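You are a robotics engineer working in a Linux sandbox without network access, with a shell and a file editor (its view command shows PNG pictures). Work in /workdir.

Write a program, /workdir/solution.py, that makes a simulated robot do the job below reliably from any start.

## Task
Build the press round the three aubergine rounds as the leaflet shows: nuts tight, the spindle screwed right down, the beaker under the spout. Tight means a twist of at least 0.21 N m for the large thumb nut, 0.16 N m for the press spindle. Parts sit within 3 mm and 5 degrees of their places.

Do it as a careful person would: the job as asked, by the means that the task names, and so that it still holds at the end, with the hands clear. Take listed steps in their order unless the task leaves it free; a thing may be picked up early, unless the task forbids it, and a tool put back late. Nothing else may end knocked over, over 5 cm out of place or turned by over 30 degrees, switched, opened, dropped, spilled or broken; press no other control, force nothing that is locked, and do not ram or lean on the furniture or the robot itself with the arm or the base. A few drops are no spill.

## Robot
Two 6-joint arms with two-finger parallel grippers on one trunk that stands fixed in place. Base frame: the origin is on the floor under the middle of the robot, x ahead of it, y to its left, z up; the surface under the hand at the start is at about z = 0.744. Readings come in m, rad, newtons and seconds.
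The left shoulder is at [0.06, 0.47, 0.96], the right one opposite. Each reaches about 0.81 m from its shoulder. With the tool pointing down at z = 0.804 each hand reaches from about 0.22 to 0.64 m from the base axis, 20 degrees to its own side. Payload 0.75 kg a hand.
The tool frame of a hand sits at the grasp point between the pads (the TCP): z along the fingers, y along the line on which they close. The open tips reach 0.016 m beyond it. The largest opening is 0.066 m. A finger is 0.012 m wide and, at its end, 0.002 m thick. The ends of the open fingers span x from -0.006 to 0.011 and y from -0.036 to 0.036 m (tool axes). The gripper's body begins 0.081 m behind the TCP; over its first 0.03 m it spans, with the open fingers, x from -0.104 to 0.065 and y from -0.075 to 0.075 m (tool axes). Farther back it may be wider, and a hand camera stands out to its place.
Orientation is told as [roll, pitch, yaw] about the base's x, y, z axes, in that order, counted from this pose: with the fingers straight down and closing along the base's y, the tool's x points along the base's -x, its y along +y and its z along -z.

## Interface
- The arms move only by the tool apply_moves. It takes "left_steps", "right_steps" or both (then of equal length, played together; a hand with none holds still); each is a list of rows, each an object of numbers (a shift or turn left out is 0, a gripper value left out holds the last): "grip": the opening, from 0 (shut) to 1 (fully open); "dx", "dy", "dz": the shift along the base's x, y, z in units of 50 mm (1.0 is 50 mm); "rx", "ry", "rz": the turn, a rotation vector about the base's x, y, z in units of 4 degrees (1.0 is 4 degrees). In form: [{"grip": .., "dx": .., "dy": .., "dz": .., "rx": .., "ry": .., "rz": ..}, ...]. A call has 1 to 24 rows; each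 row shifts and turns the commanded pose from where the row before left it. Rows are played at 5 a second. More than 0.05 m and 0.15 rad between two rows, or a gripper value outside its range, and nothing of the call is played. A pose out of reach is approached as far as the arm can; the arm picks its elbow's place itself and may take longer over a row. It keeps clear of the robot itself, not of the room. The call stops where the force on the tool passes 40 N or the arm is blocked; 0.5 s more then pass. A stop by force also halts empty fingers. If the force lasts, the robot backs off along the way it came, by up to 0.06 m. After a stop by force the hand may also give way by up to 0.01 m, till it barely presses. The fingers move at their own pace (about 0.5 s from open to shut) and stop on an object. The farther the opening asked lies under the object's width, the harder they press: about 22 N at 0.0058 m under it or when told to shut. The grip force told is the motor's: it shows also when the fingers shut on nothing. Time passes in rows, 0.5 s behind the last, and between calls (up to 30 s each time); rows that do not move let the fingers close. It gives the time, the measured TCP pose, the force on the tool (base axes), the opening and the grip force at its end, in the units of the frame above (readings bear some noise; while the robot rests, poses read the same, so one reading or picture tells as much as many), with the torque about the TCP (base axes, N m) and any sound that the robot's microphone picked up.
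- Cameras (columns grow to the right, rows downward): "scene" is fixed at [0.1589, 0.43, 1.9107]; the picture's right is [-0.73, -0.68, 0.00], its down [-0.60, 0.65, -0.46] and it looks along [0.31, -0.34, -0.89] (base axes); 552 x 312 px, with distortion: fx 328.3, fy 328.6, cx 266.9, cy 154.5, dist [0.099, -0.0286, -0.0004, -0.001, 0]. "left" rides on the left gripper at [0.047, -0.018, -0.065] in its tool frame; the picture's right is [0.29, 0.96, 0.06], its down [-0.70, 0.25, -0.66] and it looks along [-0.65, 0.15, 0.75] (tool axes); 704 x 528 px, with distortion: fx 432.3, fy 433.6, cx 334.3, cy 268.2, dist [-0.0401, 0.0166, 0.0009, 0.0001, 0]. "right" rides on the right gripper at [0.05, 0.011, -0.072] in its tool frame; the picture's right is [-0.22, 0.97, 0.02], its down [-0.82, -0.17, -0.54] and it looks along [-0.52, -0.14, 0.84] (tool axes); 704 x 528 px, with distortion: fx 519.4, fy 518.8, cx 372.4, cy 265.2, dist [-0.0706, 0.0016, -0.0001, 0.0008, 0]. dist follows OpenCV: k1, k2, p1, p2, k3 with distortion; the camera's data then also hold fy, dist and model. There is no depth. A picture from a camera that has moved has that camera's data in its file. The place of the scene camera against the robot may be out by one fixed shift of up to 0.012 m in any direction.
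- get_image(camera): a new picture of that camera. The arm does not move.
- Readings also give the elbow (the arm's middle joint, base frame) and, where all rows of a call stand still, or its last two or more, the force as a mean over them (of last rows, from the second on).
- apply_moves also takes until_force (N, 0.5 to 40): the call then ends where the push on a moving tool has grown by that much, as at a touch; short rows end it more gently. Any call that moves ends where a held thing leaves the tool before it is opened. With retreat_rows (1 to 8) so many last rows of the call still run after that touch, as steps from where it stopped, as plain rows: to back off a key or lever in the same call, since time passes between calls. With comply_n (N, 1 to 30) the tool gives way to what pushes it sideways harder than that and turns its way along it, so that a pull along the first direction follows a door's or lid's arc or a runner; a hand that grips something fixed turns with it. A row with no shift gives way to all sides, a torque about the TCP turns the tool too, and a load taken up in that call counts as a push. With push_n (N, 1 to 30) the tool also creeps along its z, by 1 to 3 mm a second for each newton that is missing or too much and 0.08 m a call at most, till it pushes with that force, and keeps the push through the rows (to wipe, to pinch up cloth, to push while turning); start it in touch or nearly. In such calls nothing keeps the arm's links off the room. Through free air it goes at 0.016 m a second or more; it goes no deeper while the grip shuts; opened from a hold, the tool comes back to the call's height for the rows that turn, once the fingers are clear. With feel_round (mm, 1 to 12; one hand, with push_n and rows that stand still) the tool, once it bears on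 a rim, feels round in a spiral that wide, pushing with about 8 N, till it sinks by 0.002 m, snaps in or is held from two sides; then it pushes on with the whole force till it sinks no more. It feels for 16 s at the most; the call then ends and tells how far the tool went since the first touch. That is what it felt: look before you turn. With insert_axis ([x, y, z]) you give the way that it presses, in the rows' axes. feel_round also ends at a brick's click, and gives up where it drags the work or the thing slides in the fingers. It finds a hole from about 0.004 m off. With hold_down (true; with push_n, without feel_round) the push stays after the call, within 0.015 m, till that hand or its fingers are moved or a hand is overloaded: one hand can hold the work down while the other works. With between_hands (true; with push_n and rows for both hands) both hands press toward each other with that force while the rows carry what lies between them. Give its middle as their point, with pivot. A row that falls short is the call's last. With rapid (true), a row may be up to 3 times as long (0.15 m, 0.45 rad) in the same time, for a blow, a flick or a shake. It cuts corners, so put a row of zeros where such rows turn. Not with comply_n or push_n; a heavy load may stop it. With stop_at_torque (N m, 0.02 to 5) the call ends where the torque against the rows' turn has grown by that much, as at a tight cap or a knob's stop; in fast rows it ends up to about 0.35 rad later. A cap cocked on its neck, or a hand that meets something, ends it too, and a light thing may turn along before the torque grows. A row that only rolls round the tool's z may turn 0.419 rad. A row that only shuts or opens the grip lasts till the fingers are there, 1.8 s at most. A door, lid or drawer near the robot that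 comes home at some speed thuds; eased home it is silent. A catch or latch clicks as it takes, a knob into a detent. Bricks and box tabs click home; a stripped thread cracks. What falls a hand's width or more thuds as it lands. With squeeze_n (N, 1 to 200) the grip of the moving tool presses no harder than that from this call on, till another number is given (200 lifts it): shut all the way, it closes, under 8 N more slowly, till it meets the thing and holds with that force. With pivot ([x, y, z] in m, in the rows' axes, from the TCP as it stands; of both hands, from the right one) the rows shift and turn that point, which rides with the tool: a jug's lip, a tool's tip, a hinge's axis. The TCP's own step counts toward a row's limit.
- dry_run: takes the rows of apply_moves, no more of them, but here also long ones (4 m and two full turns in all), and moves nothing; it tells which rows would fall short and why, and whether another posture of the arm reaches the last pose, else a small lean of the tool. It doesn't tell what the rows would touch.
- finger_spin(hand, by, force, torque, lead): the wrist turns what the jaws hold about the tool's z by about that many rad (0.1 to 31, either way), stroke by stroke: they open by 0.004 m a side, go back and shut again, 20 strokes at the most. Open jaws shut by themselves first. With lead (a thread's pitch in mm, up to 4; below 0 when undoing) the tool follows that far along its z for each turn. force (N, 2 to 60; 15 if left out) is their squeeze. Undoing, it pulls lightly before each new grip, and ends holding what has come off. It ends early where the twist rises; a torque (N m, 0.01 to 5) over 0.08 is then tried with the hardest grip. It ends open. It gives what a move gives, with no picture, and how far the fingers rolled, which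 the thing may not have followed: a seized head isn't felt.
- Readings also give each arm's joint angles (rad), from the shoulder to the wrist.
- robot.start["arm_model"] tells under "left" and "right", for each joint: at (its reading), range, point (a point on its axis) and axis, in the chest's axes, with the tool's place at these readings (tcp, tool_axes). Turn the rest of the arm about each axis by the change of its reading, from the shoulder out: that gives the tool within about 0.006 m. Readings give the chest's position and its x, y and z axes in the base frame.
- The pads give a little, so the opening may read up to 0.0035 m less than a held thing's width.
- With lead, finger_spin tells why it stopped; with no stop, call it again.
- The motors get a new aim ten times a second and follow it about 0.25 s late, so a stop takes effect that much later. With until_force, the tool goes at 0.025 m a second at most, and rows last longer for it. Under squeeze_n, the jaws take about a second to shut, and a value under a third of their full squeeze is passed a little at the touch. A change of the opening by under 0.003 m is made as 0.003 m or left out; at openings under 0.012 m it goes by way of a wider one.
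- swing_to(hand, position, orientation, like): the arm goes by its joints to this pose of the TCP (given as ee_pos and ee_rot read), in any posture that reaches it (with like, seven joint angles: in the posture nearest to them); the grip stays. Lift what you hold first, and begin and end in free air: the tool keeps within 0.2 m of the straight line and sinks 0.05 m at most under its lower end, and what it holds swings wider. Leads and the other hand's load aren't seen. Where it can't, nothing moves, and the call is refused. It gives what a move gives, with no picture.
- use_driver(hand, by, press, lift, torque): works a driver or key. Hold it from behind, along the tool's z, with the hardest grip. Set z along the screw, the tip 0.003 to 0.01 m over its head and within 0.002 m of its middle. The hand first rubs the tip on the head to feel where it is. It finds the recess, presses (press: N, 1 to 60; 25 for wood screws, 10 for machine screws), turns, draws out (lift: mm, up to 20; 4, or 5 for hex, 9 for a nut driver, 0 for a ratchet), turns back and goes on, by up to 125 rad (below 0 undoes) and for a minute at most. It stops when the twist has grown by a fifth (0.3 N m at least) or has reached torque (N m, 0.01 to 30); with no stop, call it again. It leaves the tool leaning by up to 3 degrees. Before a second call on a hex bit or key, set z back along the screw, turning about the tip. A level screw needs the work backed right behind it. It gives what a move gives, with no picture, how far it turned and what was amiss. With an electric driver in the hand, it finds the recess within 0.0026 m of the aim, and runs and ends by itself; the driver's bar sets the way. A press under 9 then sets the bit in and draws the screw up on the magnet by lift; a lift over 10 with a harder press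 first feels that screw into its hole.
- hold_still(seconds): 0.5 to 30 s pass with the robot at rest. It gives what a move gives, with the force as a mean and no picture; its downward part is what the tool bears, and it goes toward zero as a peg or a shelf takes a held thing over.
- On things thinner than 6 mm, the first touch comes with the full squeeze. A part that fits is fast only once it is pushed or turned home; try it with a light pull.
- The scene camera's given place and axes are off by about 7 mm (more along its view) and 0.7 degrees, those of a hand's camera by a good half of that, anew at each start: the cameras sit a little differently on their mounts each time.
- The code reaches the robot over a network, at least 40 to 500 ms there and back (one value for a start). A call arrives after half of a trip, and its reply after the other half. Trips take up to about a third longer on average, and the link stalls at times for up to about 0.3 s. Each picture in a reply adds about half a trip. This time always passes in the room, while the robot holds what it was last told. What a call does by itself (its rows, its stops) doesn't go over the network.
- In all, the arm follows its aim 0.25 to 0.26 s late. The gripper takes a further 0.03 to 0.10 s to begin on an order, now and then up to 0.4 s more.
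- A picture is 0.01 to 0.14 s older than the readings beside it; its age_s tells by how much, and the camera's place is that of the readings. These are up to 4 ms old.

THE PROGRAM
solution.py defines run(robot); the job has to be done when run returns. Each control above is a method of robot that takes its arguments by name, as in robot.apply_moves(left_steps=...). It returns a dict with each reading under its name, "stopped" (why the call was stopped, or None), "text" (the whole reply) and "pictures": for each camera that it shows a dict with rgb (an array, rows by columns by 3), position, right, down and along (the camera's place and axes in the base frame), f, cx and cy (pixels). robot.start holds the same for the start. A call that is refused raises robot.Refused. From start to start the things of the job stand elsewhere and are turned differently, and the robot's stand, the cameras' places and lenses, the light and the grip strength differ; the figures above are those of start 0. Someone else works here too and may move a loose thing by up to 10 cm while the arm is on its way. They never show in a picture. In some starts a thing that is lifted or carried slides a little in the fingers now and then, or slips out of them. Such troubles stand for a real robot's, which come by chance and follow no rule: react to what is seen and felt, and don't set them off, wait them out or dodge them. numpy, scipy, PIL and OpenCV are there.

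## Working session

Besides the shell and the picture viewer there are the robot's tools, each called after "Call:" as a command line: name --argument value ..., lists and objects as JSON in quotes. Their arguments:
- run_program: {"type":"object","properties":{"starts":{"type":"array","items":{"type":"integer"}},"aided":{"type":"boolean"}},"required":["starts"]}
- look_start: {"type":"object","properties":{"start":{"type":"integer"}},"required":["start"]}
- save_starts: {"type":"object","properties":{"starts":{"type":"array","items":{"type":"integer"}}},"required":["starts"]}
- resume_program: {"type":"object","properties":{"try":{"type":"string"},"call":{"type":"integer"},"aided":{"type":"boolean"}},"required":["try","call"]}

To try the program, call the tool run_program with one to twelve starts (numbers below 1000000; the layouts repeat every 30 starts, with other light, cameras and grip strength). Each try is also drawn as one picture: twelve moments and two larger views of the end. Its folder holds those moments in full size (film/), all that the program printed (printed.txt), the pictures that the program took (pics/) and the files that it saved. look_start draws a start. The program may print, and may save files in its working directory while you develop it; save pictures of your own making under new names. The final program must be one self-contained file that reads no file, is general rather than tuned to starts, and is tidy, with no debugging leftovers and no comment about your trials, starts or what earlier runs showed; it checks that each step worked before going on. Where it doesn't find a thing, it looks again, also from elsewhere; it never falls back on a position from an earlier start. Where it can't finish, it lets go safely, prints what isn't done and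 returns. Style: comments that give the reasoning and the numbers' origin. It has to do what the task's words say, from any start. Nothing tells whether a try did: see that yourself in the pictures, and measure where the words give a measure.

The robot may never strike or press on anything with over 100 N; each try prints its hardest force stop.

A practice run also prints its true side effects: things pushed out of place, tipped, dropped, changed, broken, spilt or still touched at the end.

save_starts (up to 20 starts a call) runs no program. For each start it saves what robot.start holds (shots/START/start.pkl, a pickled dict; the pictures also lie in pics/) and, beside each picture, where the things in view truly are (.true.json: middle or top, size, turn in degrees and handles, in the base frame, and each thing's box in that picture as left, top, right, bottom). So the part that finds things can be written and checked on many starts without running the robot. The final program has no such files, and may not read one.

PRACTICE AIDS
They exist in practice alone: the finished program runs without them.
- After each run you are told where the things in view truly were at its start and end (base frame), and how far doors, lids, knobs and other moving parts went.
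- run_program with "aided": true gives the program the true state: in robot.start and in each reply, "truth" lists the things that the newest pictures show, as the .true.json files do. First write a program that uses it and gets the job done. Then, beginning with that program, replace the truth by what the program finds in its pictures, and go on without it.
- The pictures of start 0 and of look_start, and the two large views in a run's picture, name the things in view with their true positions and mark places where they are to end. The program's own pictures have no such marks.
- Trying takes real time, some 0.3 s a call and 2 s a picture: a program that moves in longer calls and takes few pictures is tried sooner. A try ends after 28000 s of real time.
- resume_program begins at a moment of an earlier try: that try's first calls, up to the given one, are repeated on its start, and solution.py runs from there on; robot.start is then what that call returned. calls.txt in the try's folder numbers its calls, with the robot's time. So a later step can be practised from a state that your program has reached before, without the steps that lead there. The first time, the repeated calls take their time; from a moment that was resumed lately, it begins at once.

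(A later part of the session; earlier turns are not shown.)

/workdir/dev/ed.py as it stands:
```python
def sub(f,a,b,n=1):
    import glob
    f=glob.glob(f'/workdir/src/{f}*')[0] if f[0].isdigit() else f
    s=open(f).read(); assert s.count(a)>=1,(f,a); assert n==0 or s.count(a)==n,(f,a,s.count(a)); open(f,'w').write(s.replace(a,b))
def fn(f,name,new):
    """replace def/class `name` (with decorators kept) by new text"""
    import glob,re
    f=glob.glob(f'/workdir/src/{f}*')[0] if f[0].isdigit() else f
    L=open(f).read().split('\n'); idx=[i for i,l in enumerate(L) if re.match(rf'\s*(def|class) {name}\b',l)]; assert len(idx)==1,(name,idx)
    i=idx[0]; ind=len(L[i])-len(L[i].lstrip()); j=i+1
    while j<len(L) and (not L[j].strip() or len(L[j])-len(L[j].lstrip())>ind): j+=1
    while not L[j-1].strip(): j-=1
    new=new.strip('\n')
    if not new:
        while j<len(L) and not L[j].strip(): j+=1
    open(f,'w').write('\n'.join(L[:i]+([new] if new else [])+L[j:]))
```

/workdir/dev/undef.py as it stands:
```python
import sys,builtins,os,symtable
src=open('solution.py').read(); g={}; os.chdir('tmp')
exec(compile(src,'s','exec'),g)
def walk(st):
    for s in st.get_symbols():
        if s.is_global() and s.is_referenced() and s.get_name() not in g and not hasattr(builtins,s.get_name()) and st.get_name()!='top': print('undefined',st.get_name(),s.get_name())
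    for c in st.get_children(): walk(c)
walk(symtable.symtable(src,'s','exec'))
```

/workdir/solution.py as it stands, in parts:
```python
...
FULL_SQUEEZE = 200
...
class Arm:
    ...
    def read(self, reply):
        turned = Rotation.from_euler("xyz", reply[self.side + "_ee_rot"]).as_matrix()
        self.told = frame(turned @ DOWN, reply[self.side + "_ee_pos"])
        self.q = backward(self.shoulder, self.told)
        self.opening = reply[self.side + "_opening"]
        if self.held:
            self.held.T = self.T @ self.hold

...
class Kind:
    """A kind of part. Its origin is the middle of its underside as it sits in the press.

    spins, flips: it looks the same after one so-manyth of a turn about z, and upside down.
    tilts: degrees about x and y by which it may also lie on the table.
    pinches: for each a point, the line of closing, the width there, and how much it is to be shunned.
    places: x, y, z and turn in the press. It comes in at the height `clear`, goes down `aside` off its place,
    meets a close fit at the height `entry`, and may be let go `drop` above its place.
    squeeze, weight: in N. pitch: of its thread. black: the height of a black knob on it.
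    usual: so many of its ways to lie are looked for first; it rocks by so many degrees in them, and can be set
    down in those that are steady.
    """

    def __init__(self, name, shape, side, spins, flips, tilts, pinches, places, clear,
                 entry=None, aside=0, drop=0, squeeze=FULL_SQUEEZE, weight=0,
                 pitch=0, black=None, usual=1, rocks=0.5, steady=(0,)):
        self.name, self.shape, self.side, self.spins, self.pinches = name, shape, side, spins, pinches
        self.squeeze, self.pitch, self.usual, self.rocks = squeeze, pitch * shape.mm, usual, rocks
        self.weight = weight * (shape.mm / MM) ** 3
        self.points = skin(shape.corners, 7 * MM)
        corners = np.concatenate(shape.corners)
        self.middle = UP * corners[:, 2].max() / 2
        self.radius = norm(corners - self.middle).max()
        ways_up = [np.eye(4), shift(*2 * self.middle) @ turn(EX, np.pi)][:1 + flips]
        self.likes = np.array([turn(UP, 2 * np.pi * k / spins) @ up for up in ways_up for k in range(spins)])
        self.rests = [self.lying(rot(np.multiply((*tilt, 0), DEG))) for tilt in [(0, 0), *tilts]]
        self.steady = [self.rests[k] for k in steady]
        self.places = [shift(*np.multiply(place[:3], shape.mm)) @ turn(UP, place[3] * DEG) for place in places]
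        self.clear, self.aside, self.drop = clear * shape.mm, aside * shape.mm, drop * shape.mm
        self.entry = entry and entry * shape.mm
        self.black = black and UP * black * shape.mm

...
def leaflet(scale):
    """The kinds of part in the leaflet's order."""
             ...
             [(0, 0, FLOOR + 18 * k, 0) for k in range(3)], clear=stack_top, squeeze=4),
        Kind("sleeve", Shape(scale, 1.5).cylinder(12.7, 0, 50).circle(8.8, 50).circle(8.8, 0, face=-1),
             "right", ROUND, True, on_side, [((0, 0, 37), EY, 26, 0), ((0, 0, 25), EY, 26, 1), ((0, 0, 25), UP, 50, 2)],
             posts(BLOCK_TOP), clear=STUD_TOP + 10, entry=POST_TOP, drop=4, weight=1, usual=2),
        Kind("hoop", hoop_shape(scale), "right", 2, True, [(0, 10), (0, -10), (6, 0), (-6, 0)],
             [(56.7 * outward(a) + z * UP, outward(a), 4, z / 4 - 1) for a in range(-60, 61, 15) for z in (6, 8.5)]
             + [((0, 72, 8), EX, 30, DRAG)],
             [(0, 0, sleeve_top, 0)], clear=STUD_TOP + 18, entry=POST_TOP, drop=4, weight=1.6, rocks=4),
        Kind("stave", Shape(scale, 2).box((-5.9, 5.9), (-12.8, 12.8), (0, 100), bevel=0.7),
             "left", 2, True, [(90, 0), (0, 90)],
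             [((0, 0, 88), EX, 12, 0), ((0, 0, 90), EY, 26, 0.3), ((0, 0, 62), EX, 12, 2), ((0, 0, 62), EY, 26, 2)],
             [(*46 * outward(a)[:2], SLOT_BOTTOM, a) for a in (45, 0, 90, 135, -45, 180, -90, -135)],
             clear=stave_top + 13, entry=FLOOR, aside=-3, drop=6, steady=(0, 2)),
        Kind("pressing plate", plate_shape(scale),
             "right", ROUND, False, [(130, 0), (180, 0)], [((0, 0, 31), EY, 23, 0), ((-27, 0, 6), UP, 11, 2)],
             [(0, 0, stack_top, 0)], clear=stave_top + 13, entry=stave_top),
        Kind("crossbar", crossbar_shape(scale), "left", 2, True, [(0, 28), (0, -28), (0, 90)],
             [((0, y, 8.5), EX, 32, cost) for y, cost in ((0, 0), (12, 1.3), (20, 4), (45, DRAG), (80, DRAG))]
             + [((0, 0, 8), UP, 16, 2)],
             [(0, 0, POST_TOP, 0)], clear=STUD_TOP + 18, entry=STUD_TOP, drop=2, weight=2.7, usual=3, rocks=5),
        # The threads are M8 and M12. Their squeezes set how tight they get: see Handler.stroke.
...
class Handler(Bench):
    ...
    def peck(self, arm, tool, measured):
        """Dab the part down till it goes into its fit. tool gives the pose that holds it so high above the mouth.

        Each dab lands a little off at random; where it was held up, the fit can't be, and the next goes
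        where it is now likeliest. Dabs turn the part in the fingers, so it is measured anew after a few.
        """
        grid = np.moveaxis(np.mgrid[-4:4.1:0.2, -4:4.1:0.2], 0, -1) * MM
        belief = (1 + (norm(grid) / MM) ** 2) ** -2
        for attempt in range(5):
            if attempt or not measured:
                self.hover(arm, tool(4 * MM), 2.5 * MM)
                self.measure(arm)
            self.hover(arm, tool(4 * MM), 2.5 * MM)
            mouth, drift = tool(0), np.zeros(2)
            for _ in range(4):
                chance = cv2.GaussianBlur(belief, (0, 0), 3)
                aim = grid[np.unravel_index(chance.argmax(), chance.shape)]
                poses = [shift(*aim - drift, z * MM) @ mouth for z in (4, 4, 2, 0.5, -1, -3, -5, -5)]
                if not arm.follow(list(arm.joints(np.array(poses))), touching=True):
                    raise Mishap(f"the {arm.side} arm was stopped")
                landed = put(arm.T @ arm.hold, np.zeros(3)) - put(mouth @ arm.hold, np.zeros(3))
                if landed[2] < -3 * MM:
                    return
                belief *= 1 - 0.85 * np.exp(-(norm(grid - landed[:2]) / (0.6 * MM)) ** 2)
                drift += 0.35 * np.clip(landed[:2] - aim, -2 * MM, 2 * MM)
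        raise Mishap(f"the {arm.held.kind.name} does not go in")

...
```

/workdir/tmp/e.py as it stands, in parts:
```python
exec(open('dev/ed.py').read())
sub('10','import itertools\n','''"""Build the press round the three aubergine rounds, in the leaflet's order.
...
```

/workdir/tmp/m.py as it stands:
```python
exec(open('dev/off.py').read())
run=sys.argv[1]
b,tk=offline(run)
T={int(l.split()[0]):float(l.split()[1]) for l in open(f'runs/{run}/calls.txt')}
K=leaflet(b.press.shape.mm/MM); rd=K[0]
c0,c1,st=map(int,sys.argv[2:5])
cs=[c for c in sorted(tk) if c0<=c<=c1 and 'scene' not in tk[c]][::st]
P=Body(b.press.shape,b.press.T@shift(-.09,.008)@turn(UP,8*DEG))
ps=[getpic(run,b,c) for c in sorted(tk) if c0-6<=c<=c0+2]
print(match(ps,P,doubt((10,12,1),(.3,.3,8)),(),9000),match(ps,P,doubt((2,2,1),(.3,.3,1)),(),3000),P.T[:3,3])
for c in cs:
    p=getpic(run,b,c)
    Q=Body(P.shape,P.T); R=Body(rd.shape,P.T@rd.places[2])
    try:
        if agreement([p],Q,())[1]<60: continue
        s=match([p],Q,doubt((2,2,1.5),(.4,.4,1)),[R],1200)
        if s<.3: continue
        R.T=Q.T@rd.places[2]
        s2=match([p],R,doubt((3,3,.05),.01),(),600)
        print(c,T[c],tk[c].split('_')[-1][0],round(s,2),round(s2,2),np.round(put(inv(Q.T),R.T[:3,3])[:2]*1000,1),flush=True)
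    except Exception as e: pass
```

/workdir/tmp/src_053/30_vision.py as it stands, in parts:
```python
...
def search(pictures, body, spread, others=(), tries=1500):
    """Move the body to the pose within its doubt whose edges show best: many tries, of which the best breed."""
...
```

View /workdir/tmp/a.png

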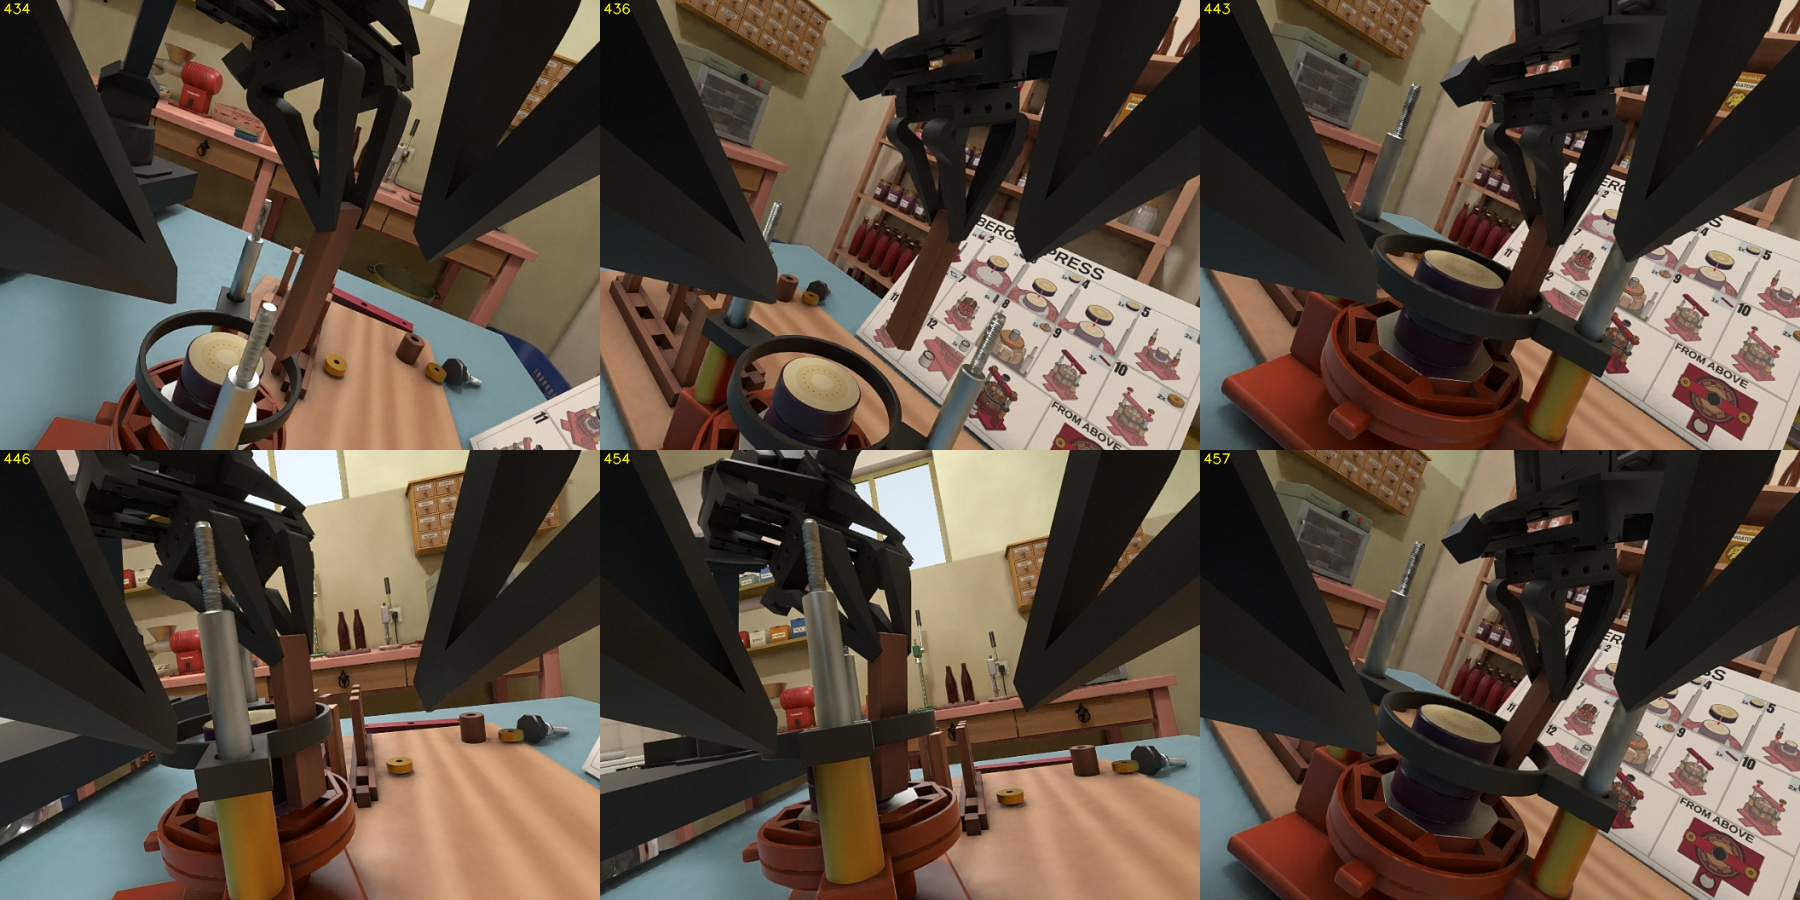

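```bash
cd /workdir && python - <<'E'
import glob,re,collections
import numpy as np
C=collections.defaultdict(collections.Counter); out=[]
for f in sorted(glob.glob('runs/0[3-5]*/log.txt')):
    kind=None;n=0;width=None;seq=[]
    for l in open(f):
        if ' gripped ' in l:
            width=float(l.split('gripped')[1].split()[0])
        m=re.search(r'followed ([a-z ]+?) ([\d.]+) \[(.*?)\]',l)
        if m:
            if n and kind=='stave': out.append((f[5:17],round(width),seq,np.round(np.array(m[3].split(),float))))
            kind=m[1];n=0;seq=[]
        m=re.search(r' peck \[(.*?)\] \[(.*?)\] \[(.*?)\]',l)
        if m:
            n+=1; L=np.array(m[2].split(),float); seq.append(tuple(np.round(L,1).tolist()))
            k=kind+('' if kind!='stave' else ' edge' if width>18 else ' face')
            C[k][n,'all']+=1
            if L[2]<-3: C[k][n,'ok']+=1; n=0; seq=[]
for k in C: print(k,[(C[k][n,'ok'],C[k][n,'all']) for n in range(1,5)])
for o in out: print(*o)
E
grep -n "def hover" -A32 src/70* src/50* | cut -c1-170 | head -90
```

```text
Traceback (most recent call last):
  File "<stdin>", line 16, in <module>
TypeError: unsupported operand type(s) for +: 'NoneType' and 'str'
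```

```bash
cd /workdir && grep -m3 "followed stave" runs/046_start163/log.txt; grep -m2 " peck " runs/046_start163/log.txt; python - <<'E'
import glob,re,collections
import numpy as np
C=collections.defaultdict(collections.Counter); out=[]
for f in sorted(glob.glob('runs/0[3-5]*/log.txt')):
    kind='?';n=0;width=0;seq=[]
    for l in open(f):
        if ' gripped ' in l:
            width=float(l.split('gripped')[1].split()[0])
        m=re.search(r'followed ([a-z ]+?) +([\d.]+) +\[(.*?)\]',l)
        if m:
            if n and kind=='stave': out.append((f[5:17],round(width),seq,np.round(np.array(m[3].split(),float))))
            kind=m[1];n=0;seq=[]
        m=re.search(r' peck +\[(.*?)\] +\[(.*?)\]',l)
        if m:
            n+=1; L=np.array(m[2].split(),float); seq.append(tuple(np.round(L,1).tolist()))
            k=kind+('' if kind!='stave' else ' edge' if width>18 else ' face')
            C[k][n,'all']+=1
            if L[2]<-3: C[k][n,'ok']+=1; n=0; seq=[]
for k in C: print(k,[(C[k][n,'ok'],C[k][n,'all']) for n in range(1,5)])
for o in out: print(*o)
E
grep -n "def hover" -A32 src/*.py | cut -d- -f3- | cut -c1-170 | head -90
```

```text
418 1308s followed stave 0.442 [  5.06  -1.11  -2.17   2.33 -48.11 -33.71] v0418.jpg
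432 1346s followed stave 0.502 [-2.68  1.71 -1.36 23.25 33.79  0.24] v0432.jpg
443 1380s followed stave 0.520 [-0.19 -0.29  0.09  2.41  6.42 27.26] v0443.jpg
315 1014s peck [0. 0.] [ 0.23 -0.15 -3.1 ] [0.4 3.  4.9] 
357 1139s peck [0. 0.] [ 0.36 -0.34 -5.63] [-0.2 -0.5  3. ] 
? [(360, 484), (72, 124), (18, 52), (9, 34)]
sleeve [(37, 49), (9, 12), (0, 3), (2, 3)]
hoop [(21, 26), (3, 5), (1, 2), (1, 1)]
stave face [(117, 144), (17, 27), (3, 10), (2, 7)]
stave edge [(34, 48), (9, 14), (1, 5), (0, 4)]
pressing plate [(17, 22), (4, 5), (0, 1), (1, 1)]
crossbar [(13, 24), (4, 11), (4, 7), (1, 3)]
thumb nut [(31, 47), (9, 16), (2, 7), (2, 5)]
spindle [(20, 23), (2, 3), (0, 1), (0, 1)]
042_start107 23 [(1.2, -0.2, -0.5), (0.1, -0.0, -2.4), (3.3, -1.1, -0.5), (-0.4, -0.2, 0.3)] [-0.  1.  0. 14.  5.  7.]
042_start107 23 [(3.8, -0.4, 0.4), (2.1, -1.8, -0.2), (-1.2, 1.6, 0.3), (0.8, -0.5, -0.0)] [-6.  4.  0. 44. 79.  2.]
042_start109 10 [(1.0, -1.1, -1.4), (2.4, -1.5, -0.9), (2.7, -1.1, -1.6), (-1.1, 1.0, -1.3)] [ -9.   3.   1.  44. 104.   7.]
043_start125 10 [(2.5, -0.4, -1.0), (3.6, -2.4, -1.4), (0.1, -0.9, -1.4), (-0.6, 0.0, -1.3)] [-7.  3.  0. 39. 86.  7.]
043_start147 24 [(0.5, 0.7, -2.4), (3.4, -2.2, 2.2), (1.0, -1.2, -0.2), (-0.6, 0.1, -1.3)] [ 1. -1.  0.  0. -2. -3.]
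043_start147 24 [(3.8, 0.4, -0.0), (2.4, -3.5, -0.8), (2.2, -1.3, -0.8), (-1.1, -0.5, -0.7)] [-6.  4.  1. 39. 64.  5.]
043_start148 11 [(-0.6, -2.6, -0.7), (1.4, -0.6, -1.0), (-0.3, -1.1, -1.4), (1.8, 0.2, -1.3)] [  4.   7.   1.  87. -41.  -5.]
046_start169 10 [(2.1, -2.6, -1.6), (1.8, -1.7, -2.0), (1.5, -1.2, -2.4), (-1.2, 1.4, -2.0)] [-2.  6.  2. 83. 26. -7.]
046_start206 10 [(3.3, -2.0, -0.1), (1.0, -0.4, -0.4), (1.4, -1.0, -0.8), (-1.5, 0.6, -0.7)] [-5.  3.  1. 32. 63. -1.]
src/80_handling.py:20:    def hover(self, arm, T, within=1.8 * MM):
        """Each move lands a little off, so it is made again till one lands near enough."""
        for near_enough in (within, within, within, within, 5 * MM, 7 * MM, 10 * MM):
            miss = gap(arm.T, T)
            if norm(miss[:3]) + 0.05 * norm(miss[3:]) < near_enough:
                return
            self.go(arm, T)
        if norm(gap(arm.T, T)[:3]) > 10 * MM:
            raise Mishap(f"something holds the {arm.side} arm up")

    def spots(self, part, heights, rests):
        """Poses on the free table before the board in which the part could be set down, to be taken anew."""
        kind, spots = part.kind, []
        for (x, y), rest in itertools.product(((0.27, 0.1), (0.27, -0.1), (0.3, 0.27), (0.3, -0.27)), rests):
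            yaws = np.arange(0, max(kind.period(rest) - 0.01, 0.01), np.pi / 4)
            spots += [shift(x, y, self.table) @ turn(UP, yaw) @ rest for yaw in yaws]
        spots = np.array(spots)
        return spots[heights.clearance(shift(z=13 * MM) @ spots, kind.points) >= 12]

    def plan(self, part, place, *without):
        kind, heights = part.kind, self.heights(part, *without)
        goal, rise = self.press.T @ place @ shift(z=kind.drop), kind.clear - place[2, 3] - kind.drop
        return first_leg(self.rig.arms, part, goal, rise, heights, self.spots(part, heights, kind.steady))

    def way_nearer(self, arm, load):
        """The freest way to slide the gripped part nearer, till lifting it would put only that load on the shoulder."""
        T, heights, options = arm.T, self.heights(arm.held), [(np.inf, [])]
        for toward in arm.q[0] + np.arange(-60, 61, 15) * DEG:
            steps = np.outer(np.arange(0.003, 0.1, 0.003), -about(2, toward)[:, 0]) - MM * UP
            path = arm.joints(frames(T[:3, :3], T[:3, 3] + steps))
            path = path[:(shoulder_load(path, arm.held.kind.weight) > load).sum() + 1]
            if leeway(path).min() > -0.02:
                clouds = arm.clouds(path)
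```

```bash
cd /workdir && python - <<'E'
exec(open('dev/ed.py').read())
sub('62',"entry=None, aside=0, drop=0, squeeze=FULL_SQUEEZE, weight=0,","entry=None, aside=0, drop=0, dabs=4, squeeze=FULL_SQUEEZE, weight=0,")
sub('62',"        self.entry = entry and entry * shape.mm\n","        self.entry, self.dabs = entry and entry * shape.mm, dabs\n")
sub('62',"""may be let go `drop` above its place.
""","""may be let go `drop` above its place.
    dabs: after so many misses of that fit it is measured anew.
""")
sub('62',"""        Kind("stave",""","""        # Each miss swings a stave's foot inward by up to 3.5 mm, and the loose rounds lie 11 mm from it.
        Kind("stave",""")
sub('62',"aside=-3, drop=6, steady=(0, 2))","aside=-3, drop=6, dabs=2, steady=(0, 2))")
sub('80',"""        for attempt in range(5):
            if attempt or not measured:""","""        for attempt in range(6):
            if attempt or not measured:""")
sub('80',"""            for _ in range(4):
                chance =""","""            for _ in range(arm.held.kind.dabs):
                chance =""")
E
python final.py; python dev/undef.py; diff solution.py tmp/final_053.py; awk 'length>120' solution.py; python -c "
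import solution as s
print([(k.name,k.dabs,k.entry) for k in s.leaflet(0.95)])"; grep -nE "note\(|trace\(|checkpoint|traceback|open\(|truth|pickle" solution.py; cp solution.py tmp/final_055.py; cp -r src tmp/src_055; pkill -f tmp/m.py
```

```text
never read: {'run', '_'}
2541 lines
1357d1356
<     dabs: after so many misses of that fit it is measured anew.
1364c1363
<                  entry=None, aside=0, drop=0, dabs=4, squeeze=FULL_SQUEEZE, weight=0,
---
>                  entry=None, aside=0, drop=0, squeeze=FULL_SQUEEZE, weight=0,
1379c1378
<         self.entry, self.dabs = entry and entry * shape.mm, dabs
---
>         self.entry = entry and entry * shape.mm
1443d1441
<         # Each miss swings a stave's foot inward by up to 3.5 mm, and the loose rounds lie 11 mm from it.
1448c1446
<              clear=stave_top + 13, entry=FLOOR, aside=-3, drop=6, dabs=2, steady=(0, 2)),
---
>              clear=stave_top + 13, entry=FLOOR, aside=-3, drop=6, steady=(0, 2)),
2185c2183
<         for attempt in range(6):
---
>         for attempt in range(5):
2191c2189
<             for _ in range(arm.held.kind.dabs):
---
>             for _ in range(4):
[('aubergine round', 4, None), ('sleeve', 4, 0.1805), ('hoop', 4, 0.1805), ('stave', 2, 0.070205), ('pressing plate', 4, 0.150005), ('crossbar', 4, 0.2166), ('thumb nut', 4, 0.2166), ('spindle', 4, 0.1957), ('beaker', 4, None)]
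1417:        cosine = turns[:, 2, 2] if self.spins >= 8 else (np.trace(turns, axis1=1, axis2=2) - 2) / 2
```

Call:
run_program --starts '[224,225,226,227,228,229,230]'

```text
start 224: the program ran to its end; ended at 3300 s after 1347 calls; force stops 0; side effects: none; picture: runs/056_start224/film.png
truly, at the start (base frame, m): aubergine round middle [0.451, -0.043, 0.765], turned -130.0 degrees; aubergine round middle [0.474, -0.143, 0.765], turned -89.0 degrees; aubergine round middle [0.476, -0.23, 0.765], turned -89.0 degrees; post sleeve middle [0.533, -0.222, 0.78], turned 143.0 degrees; post sleeve middle [0.594, -0.279, 0.78], turned 172.0 degrees; press hoop middle [0.692, -0.151, 0.763], turned -57.0 degrees; press stave middle [0.436, 0.287, 0.804], turned 105.0 degrees; press stave middle [0.464, 0.344, 0.804], turned 91.0 degrees; press stave middle [0.463, 0.402, 0.804], turned 91.0 degrees; press stave middle [0.462, 0.46, 0.804], turned -89.0 degrees; press stave middle [0.53, 0.288, 0.804], turned -90.0 degrees; press stave middle [0.508, 0.335, 0.804], turned 92.0 degrees; press stave middle [0.528, 0.403, 0.804], turned 91.0 degrees; press stave middle [0.549, 0.457, 0.804], turned 99.0 degrees; pressing plate middle [0.573, -0.122, 0.775], turned -10.0 degrees; press crossbar middle [0.624, 0.318, 0.764], turned -70.0 degrees
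truly, at the end (base frame, m): aubergine round middle [0.553, 0.12, 0.836], turned -119.0 degrees; aubergine round middle [0.552, 0.121, 0.853], turned -47.0 degrees; aubergine round middle [0.553, 0.121, 0.871], turned -18.0 degrees; post sleeve middle [0.556, 0.202, 0.842], turned -151.0 degrees; post sleeve middle [0.55, 0.038, 0.842], turned 146.0 degrees; press hoop middle [0.553, 0.119, 0.873], turned -92.0 degrees; press stave middle [0.585, 0.15, 0.86], turned -47.0 degrees; press stave middle [0.554, 0.165, 0.86], turned 177.0 degrees; press stave middle [0.551, 0.076, 0.86], turned -2.0 degrees; press stave middle [0.523, 0.152, 0.86], turned -137.0 degrees; press stave middle [0.52, 0.089, 0.86], turned 134.0 degrees; press stave middle [0.583, 0.087, 0.86], turned 43.0 degrees; press stave middle [0.508, 0.122, 0.86], turned 88.0 degrees; pressing plate middle [0.552, 0.121, 0.899], turned 33.0 degrees; press crossbar middle [0.553, 0.12, 0.947], turned -92.0 degrees; drip beaker middle [0.465, 0.122, 0.78], turned -2.0 degrees

start 225: the program ran to its end; ended at 2907 s after 1380 calls; force stops 0; side effects: none; picture: runs/056_start225/film.png
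truly, at the start (base frame, m): aubergine round middle [0.435, -0.077, 0.754], turned -118.0 degrees; aubergine round middle [0.442, -0.191, 0.754], turned -92.0 degrees; aubergine round middle [0.439, -0.277, 0.754], turned -92.0 degrees; post sleeve middle [0.598, -0.359, 0.769], turned -30.0 degrees; post sleeve middle [0.492, -0.32, 0.769], turned 151.0 degrees; press hoop middle [0.646, -0.195, 0.752], turned -119.0 degrees; press stave middle [0.454, 0.234, 0.793], turned 88.0 degrees; press stave middle [0.456, 0.291, 0.793], turned 90.0 degrees; press stave middle [0.458, 0.348, 0.793], turned 88.0 degrees; press stave middle [0.46, 0.406, 0.793], turned -92.0 degrees; press stave middle [0.519, 0.232, 0.793], turned -94.0 degrees; press stave middle [0.521, 0.289, 0.793], turned 91.0 degrees; press stave middle [0.502, 0.345, 0.793], turned 82.0 degrees; press stave middle [0.495, 0.402, 0.793], turned 82.0 degrees; pressing plate middle [0.525, -0.185, 0.765], turned -67.0 degrees; press crossbar middle [0.599, 0.324, 0.753], turned -116.0 degrees
truly, at the end (base frame, m): aubergine round middle [0.534, 0.064, 0.859], turned 134.0 degrees; aubergine round middle [0.534, 0.064, 0.842], turned -36.0 degrees; aubergine round middle [0.536, 0.065, 0.825], turned 9.0 degrees; post sleeve middle [0.54, 0.144, 0.831], turned 74.0 degrees; press hoop middle [0.535, 0.063, 0.861], turned -93.0 degrees; press stave middle [0.491, 0.066, 0.849], turned 87.0 degrees; press stave middle [0.568, 0.093, 0.849], turned 131.0 degrees; press stave middle [0.506, 0.096, 0.849], turned 42.0 degrees; press stave middle [0.533, 0.019, 0.849], turned -3.0 degrees; press stave middle [0.564, 0.03, 0.849], turned -138.0 degrees; press stave middle [0.579, 0.061, 0.849], turned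 87.0 degrees; press stave middle [0.502, 0.034, 0.849], turned 132.0 degrees; press stave middle [0.538, 0.107, 0.849], turned 177.0 degrees; pressing plate middle [0.534, 0.062, 0.887], turned -145.0 degrees; press crossbar middle [0.536, 0.063, 0.935], turned 87.0 degrees; drip beaker middle [0.449, 0.067, 0.769], turned 1.0 degrees
Mending: the hoop is not where it was.
Mending: the stave is not seen in the fingers.

start 226: the program ran to its end; ended at 3789 s after 1494 calls; force stops 0; side effects: none; picture: runs/056_start226/film.png
truly, at the start (base frame, m): aubergine round middle [0.443, -0.081, 0.756], turned 154.0 degrees; aubergine round middle [0.467, -0.157, 0.756], turned -90.0 degrees; aubergine round middle [0.467, -0.247, 0.756], turned -90.0 degrees; post sleeve middle [0.65, -0.316, 0.772], turned -25.0 degrees; post sleeve middle [0.574, -0.328, 0.772], turned -56.0 degrees; press hoop middle [0.742, -0.214, 0.754], turned -93.0 degrees; press stave middle [0.462, 0.288, 0.797], turned 90.0 degrees; press stave middle [0.438, 0.337, 0.797], turned 101.0 degrees; press stave middle [0.461, 0.408, 0.797], turned 90.0 degrees; press stave middle [0.461, 0.468, 0.797], turned -90.0 degrees; press stave middle [0.53, 0.288, 0.797], turned 90.0 degrees; press stave middle [0.53, 0.348, 0.797], turned 90.0 degrees; press stave middle [0.529, 0.408, 0.797], turned 90.0 degrees; press stave middle [0.529, 0.468, 0.797], turned 90.0 degrees; pressing plate middle [0.558, -0.175, 0.767], turned -11.0 degrees; press crossbar middle [0.625, 0.373, 0.755], turned 86.0 degrees
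truly, at the end (base frame, m): post sleeve middle [0.548, 0.028, 0.836], turned 7.0 degrees; post sleeve middle [0.557, 0.197, 0.836], turned -16.0 degrees; press hoop middle [0.552, 0.113, 0.868], turned -93.0 degrees; press stave middle [0.505, 0.115, 0.855], turned 87.0 degrees; press stave middle [0.517, 0.081, 0.855], turned 132.0 degrees; press stave middle [0.554, 0.158, 0.855], turned -3.0 degrees; press stave middle [0.52, 0.147, 0.855], turned 42.0 degrees; press stave middle [0.549, 0.066, 0.855], turned -4.0 degrees; press stave middle [0.598, 0.11, 0.855], turned 87.0 degrees; pressing plate middle [0.551, 0.114, 0.895], turned -73.0 degrees; press crossbar middle [0.551, 0.112, 0.945], turned 87.0 degrees; drip beaker middle [0.461, 0.117, 0.772], turned 93.0 degrees; large thumb nut middle [0.556, 0.198, 0.961], turned -112.0 degrees; large thumb nut middle [0.548, 0.028, 0.961], turned -51.0 degrees; press spindle middle [0.551, 0.112, 0.954], turned -69.0 degrees
Mending: the stave does not go in.

start 227: the program ran to its end; ended at 3040 s after 1387 calls; force stops 0; side effects: none; picture: runs/056_start227/film.png
truly, at the start (base frame, m): aubergine round middle [0.437, -0.124, 0.763], turned -58.0 degrees; aubergine round middle [0.454, -0.211, 0.763], turned -91.0 degrees; aubergine round middle [0.453, -0.295, 0.763], turned -91.0 degrees; post sleeve middle [0.616, -0.371, 0.778], turned 141.0 degrees; post sleeve middle [0.559, -0.333, 0.778], turned 118.0 degrees; press hoop middle [0.669, -0.239, 0.761], turned 68.0 degrees; press stave middle [0.46, 0.204, 0.801], turned 89.0 degrees; press stave middle [0.486, 0.248, 0.801], turned 83.0 degrees; press stave middle [0.462, 0.316, 0.801], turned 89.0 degrees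; press stave middle [0.463, 0.372, 0.801], turned -91.0 degrees; press stave middle [0.523, 0.203, 0.801], turned 89.0 degrees; press stave middle [0.524, 0.259, 0.801], turned 89.0 degrees; press stave middle [0.504, 0.319, 0.801], turned 86.0 degrees; press stave middle [0.527, 0.37, 0.801], turned -95.0 degrees; pressing plate middle [0.547, -0.223, 0.773], turned 145.0 degrees; press crossbar middle [0.62, 0.42, 0.762], turned 154.0 degrees
truly, at the end (base frame, m): post sleeve middle [0.543, 0.113, 0.837], turned 92.0 degrees; press hoop middle [0.541, 0.035, 0.867], turned 88.0 degrees; press stave middle [0.498, 0.036, 0.855], turned 89.0 degrees; press stave middle [0.509, 0.004, 0.855], turned -46.0 degrees; press stave middle [0.539, -0.009, 0.855], turned -1.0 degrees; press stave middle [0.511, 0.066, 0.855], turned -136.0 degrees; press stave middle [0.542, 0.077, 0.855], turned -2.0 degrees; pressing plate middle [0.54, 0.036, 0.892], turned -141.0 degrees; press crossbar middle [0.54, 0.034, 0.939], turned 89.0 degrees; drip beaker middle [0.457, 0.035, 0.778], turned -169.0 degrees; large thumb nut middle [0.542, 0.113, 0.953], turned -97.0 degrees; large thumb nut middle [0.538, -0.045, 0.953], turned 79.0 degrees; press spindle middle [0.54, 0.034, 0.947], turned -80.0 degrees

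start 228: the program ran to its end; ended at 3018 s after 1361 calls; force stops 0; side effects: none; picture: runs/056_start228/film.png
truly, at the start (base frame, m): aubergine round middle [0.449, -0.027, 0.766], turned -4.0 degrees; aubergine round middle [0.457, -0.125, 0.766], turned -91.0 degrees; aubergine round middle [0.455, -0.21, 0.766], turned -91.0 degrees; post sleeve middle [0.636, -0.283, 0.781], turned -140.0 degrees; post sleeve middle [0.575, -0.306, 0.77], turned -123.0 degrees; press hoop middle [0.649, -0.136, 0.764], turned 87.0 degrees; press stave middle [0.439, 0.306, 0.805], turned 101.0 degrees; press stave middle [0.466, 0.349, 0.805], turned 89.0 degrees; press stave middle [0.443, 0.403, 0.805], turned 81.0 degrees; press stave middle [0.469, 0.462, 0.805], turned -91.0 degrees; press stave middle [0.502, 0.29, 0.805], turned 85.0 degrees; press stave middle [0.509, 0.355, 0.805], turned 79.0 degrees; press stave middle [0.532, 0.404, 0.805], turned 89.0 degrees; press stave middle [0.533, 0.46, 0.805], turned 85.0 degrees; pressing plate middle [0.538, -0.115, 0.777], turned -81.0 degrees; press crossbar middle [0.612, 0.402, 0.765], turned 107.0 degrees
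truly, at the end (base frame, m): aubergine round middle [0.545, 0.125, 0.836], turned 10.0 degrees; aubergine round middle [0.544, 0.125, 0.852], turned -48.0 degrees; post sleeve middle [0.547, 0.204, 0.841], turned 47.0 degrees; press hoop middle [0.544, 0.126, 0.871], turned -92.0 degrees; press stave middle [0.512, 0.095, 0.859], turned -47.0 degrees; press stave middle [0.501, 0.127, 0.859], turned 88.0 degrees; press stave middle [0.587, 0.123, 0.859], turned 89.0 degrees; press stave middle [0.546, 0.168, 0.859], turned -2.0 degrees; press stave middle [0.515, 0.157, 0.859], turned -137.0 degrees; pressing plate middle [0.544, 0.124, 0.896], turned -38.0 degrees; press crossbar middle [0.543, 0.125, 0.944], turned 88.0 degrees; drip beaker middle [0.46, 0.13, 0.781], turned 120.0 degrees; large thumb nut middle [0.547, 0.205, 0.958], turned -41.0 degrees; large thumb nut middle [0.541, 0.045, 0.958], turned -10.0 degrees; press spindle middle [0.543, 0.125, 0.952], turned -145.0 degrees
Mending: the spindle is not where it was.
Mending: the spindle is not where it was.

start 229: the program ran to its end; ended at 3155 s after 1375 calls; force stops 0; side effects: none; picture: runs/056_start229/film.png
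truly, at the start (base frame, m): aubergine round middle [0.477, -0.12, 0.753], turned 76.0 degrees; aubergine round middle [0.488, -0.189, 0.753], turned -86.0 degrees; aubergine round middle [0.494, -0.273, 0.753], turned -86.0 degrees; post sleeve middle [0.558, -0.341, 0.768], turned -19.0 degrees; post sleeve middle [0.607, -0.357, 0.757], turned -129.0 degrees; press hoop middle [0.741, -0.275, 0.751], turned -18.0 degrees; press stave middle [0.457, 0.221, 0.791], turned 94.0 degrees; press stave middle [0.426, 0.274, 0.791], turned 95.0 degrees; press stave middle [0.449, 0.332, 0.791], turned 94.0 degrees; press stave middle [0.445, 0.387, 0.791], turned -86.0 degrees; press stave middle [0.52, 0.226, 0.791], turned 94.0 degrees; press stave middle [0.489, 0.282, 0.791], turned 95.0 degrees; press stave middle [0.512, 0.336, 0.791], turned -85.0 degrees; press stave middle [0.508, 0.392, 0.791], turned 92.0 degrees; pressing plate middle [0.559, -0.164, 0.763], turned -167.0 degrees; press crossbar middle [0.627, 0.49, 0.748], turned -2.0 degrees
truly, at the end (base frame, m): aubergine round middle [0.553, 0.062, 0.838], turned 108.0 degrees; aubergine round middle [0.554, 0.063, 0.855], turned -25.0 degrees; aubergine round middle [0.553, 0.062, 0.821], turned -24.0 degrees; post sleeve middle [0.55, 0.141, 0.827], turned -63.0 degrees; post sleeve middle [0.559, -0.016, 0.827], turned -153.0 degrees; press hoop middle [0.553, 0.062, 0.857], turned -87.0 degrees; press stave middle [0.522, 0.091, 0.845], turned -131.0 degrees; press stave middle [0.525, 0.031, 0.845], turned 138.0 degrees; press stave middle [0.511, 0.061, 0.845], turned 93.0 degrees; press stave middle [0.582, 0.094, 0.845], turned -42.0 degrees; press stave middle [0.551, 0.105, 0.845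], turned -178.0 degrees; press stave middle [0.556, 0.02, 0.845], turned 3.0 degrees; pressing plate middle [0.555, 0.062, 0.881], turned -133.0 degrees; press crossbar middle [0.554, 0.061, 0.928], turned -87.0 degrees; drip beaker middle [0.471, 0.057, 0.768], turned -163.0 degrees; large thumb nut middle [0.558, -0.016, 0.942], turned -162.0 degrees
Mending: the pressing plate is not where it was.

start 230: the program ran to its end; ended at 3060 s after 1346 calls; force stops 0; side effects: none; picture: runs/056_start230/film.png
truly, at the start (base frame, m): aubergine round middle [0.475, -0.054, 0.763], turned 18.0 degrees; aubergine round middle [0.475, -0.161, 0.763], turned -83.0 degrees; aubergine round middle [0.486, -0.248, 0.763], turned -83.0 degrees; post sleeve middle [0.56, -0.244, 0.778], turned -179.0 degrees; post sleeve middle [0.595, -0.335, 0.766], turned -8.0 degrees; press hoop middle [0.739, -0.244, 0.761], turned 18.0 degrees; press stave middle [0.399, 0.265, 0.802], turned 81.0 degrees; press stave middle [0.416, 0.326, 0.802], turned 97.0 degrees; press stave middle [0.409, 0.384, 0.802], turned -84.0 degrees; press stave middle [0.403, 0.442, 0.802], turned -83.0 degrees; press stave middle [0.489, 0.276, 0.802], turned 97.0 degrees; press stave middle [0.482, 0.334, 0.802], turned -80.0 degrees; press stave middle [0.475, 0.392, 0.802], turned 97.0 degrees; press stave middle [0.468, 0.449, 0.802], turned 97.0 degrees; pressing plate middle [0.572, -0.126, 0.773], turned -69.0 degrees; press crossbar middle [0.551, 0.368, 0.762], turned -61.0 degrees
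truly, at the end (base frame, m): aubergine round middle [0.529, 0.109, 0.869], turned 24.0 degrees; aubergine round middle [0.528, 0.109, 0.852], turned -32.0 degrees; aubergine round middle [0.527, 0.108, 0.834], turned -167.0 degrees; post sleeve middle [0.52, 0.189, 0.84], turned -42.0 degrees; press hoop middle [0.528, 0.107, 0.871], turned 96.0 degrees; press stave middle [0.483, 0.103, 0.859], turned 96.0 degrees; press stave middle [0.572, 0.112, 0.859], turned 96.0 degrees; press stave middle [0.493, 0.134, 0.859], turned -129.0 degrees; press stave middle [0.524, 0.151, 0.859], turned -174.0 degrees; press stave middle [0.532, 0.063, 0.859], turned 6.0 degrees; press stave middle [0.5, 0.073, 0.859], turned 140.0 degrees; pressing plate middle [0.528, 0.108, 0.897], turned -92.0 degrees; press crossbar middle [0.528, 0.106, 0.946], turned -84.0 degrees; drip beaker middle [0.441, 0.097, 0.778], turned -162.0 degrees; large thumb nut middle [0.537, 0.025, 0.961], turned 62.0 degrees; large thumb nut middle [0.519, 0.189, 0.961], turned -119.0 degrees
Mending: the hoop is not seen in the fingers.
```

```bash
cd /workdir && cmp solution.py runs/056_start224/solution.py && echo same; grep -H . runs/056_start*/printed.txt runs/054_start22[123]/printed.txt; python - <<'E'
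import glob,cv2,numpy as np
ims=[]
for d in sorted(glob.glob('runs/054_start22[123]')+glob.glob('runs/056_start*')):
    i=cv2.imread(d+'/film.png')[410:560,1000:1240]
    i=cv2.resize(i,None,fx=1.7,fy=1.7,interpolation=cv2.INTER_CUBIC); cv2.putText(i,d[-3:],(4,18),0,.6,(0,255,255),2); ims.append(i)
ims+=[ims[0]*0]*2
cv2.imwrite('tmp/ends_056.png',np.vstack([np.hstack(ims[k:k+4]) for k in (0,4,8)]))
E
```

```text
same
runs/056_start225/printed.txt:Mending: the hoop is not where it was.
runs/056_start225/printed.txt:Mending: the stave is not seen in the fingers.
runs/056_start226/printed.txt:Mending: the stave does not go in.
runs/056_start228/printed.txt:Mending: the spindle is not where it was.
runs/056_start228/printed.txt:Mending: the spindle is not where it was.
runs/056_start229/printed.txt:Mending: the pressing plate is not where it was.
runs/056_start230/printed.txt:Mending: the hoop is not seen in the fingers.
runs/054_start222/printed.txt:Mending: the beaker does not sit in its place.
runs/054_start223/printed.txt:Mending: the crossbar has slipped out of the fingers.
```

View /workdir/tmp/ends_056.png

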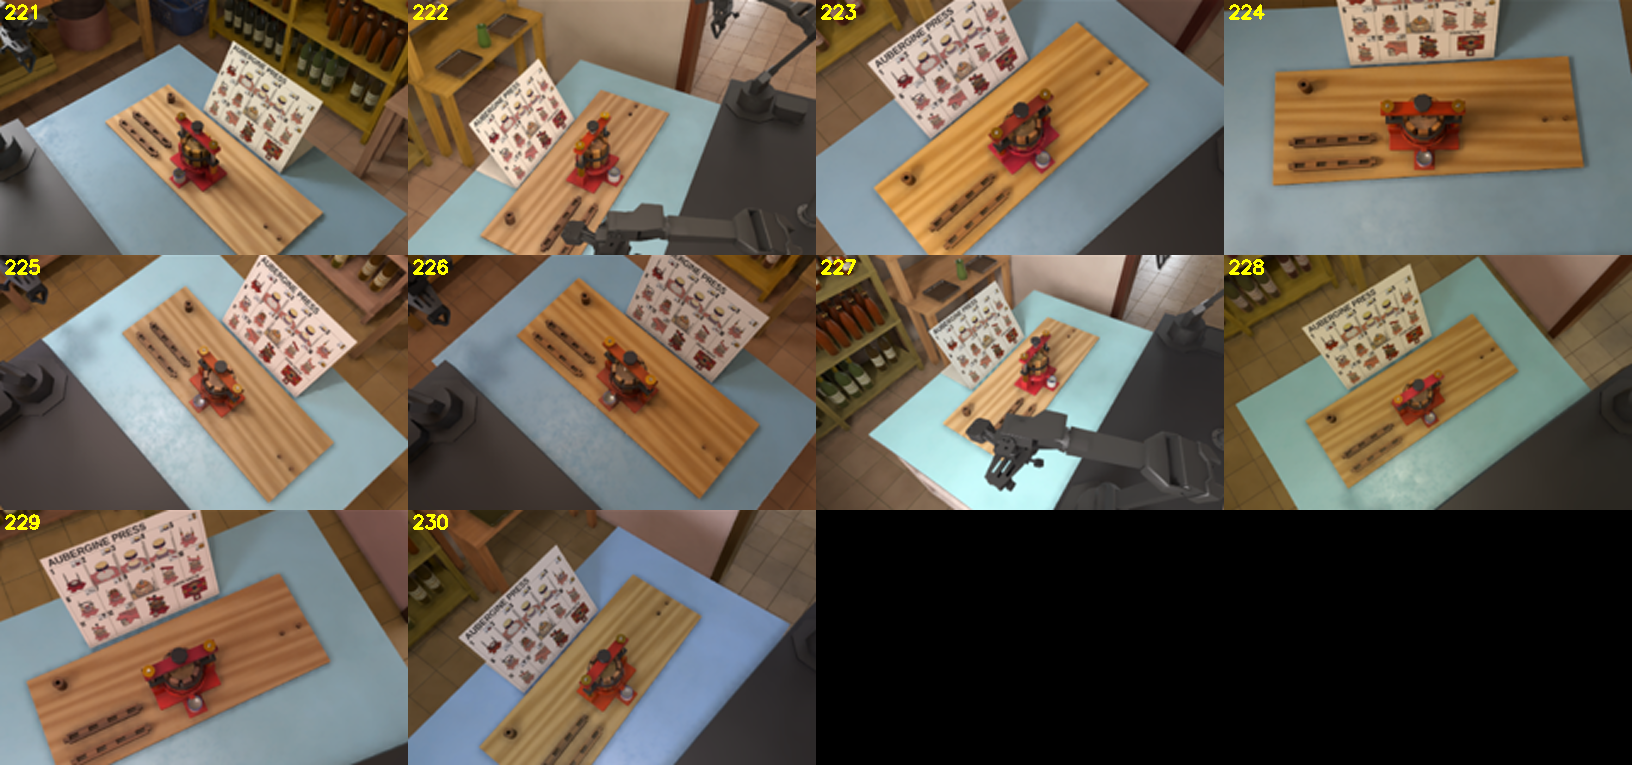

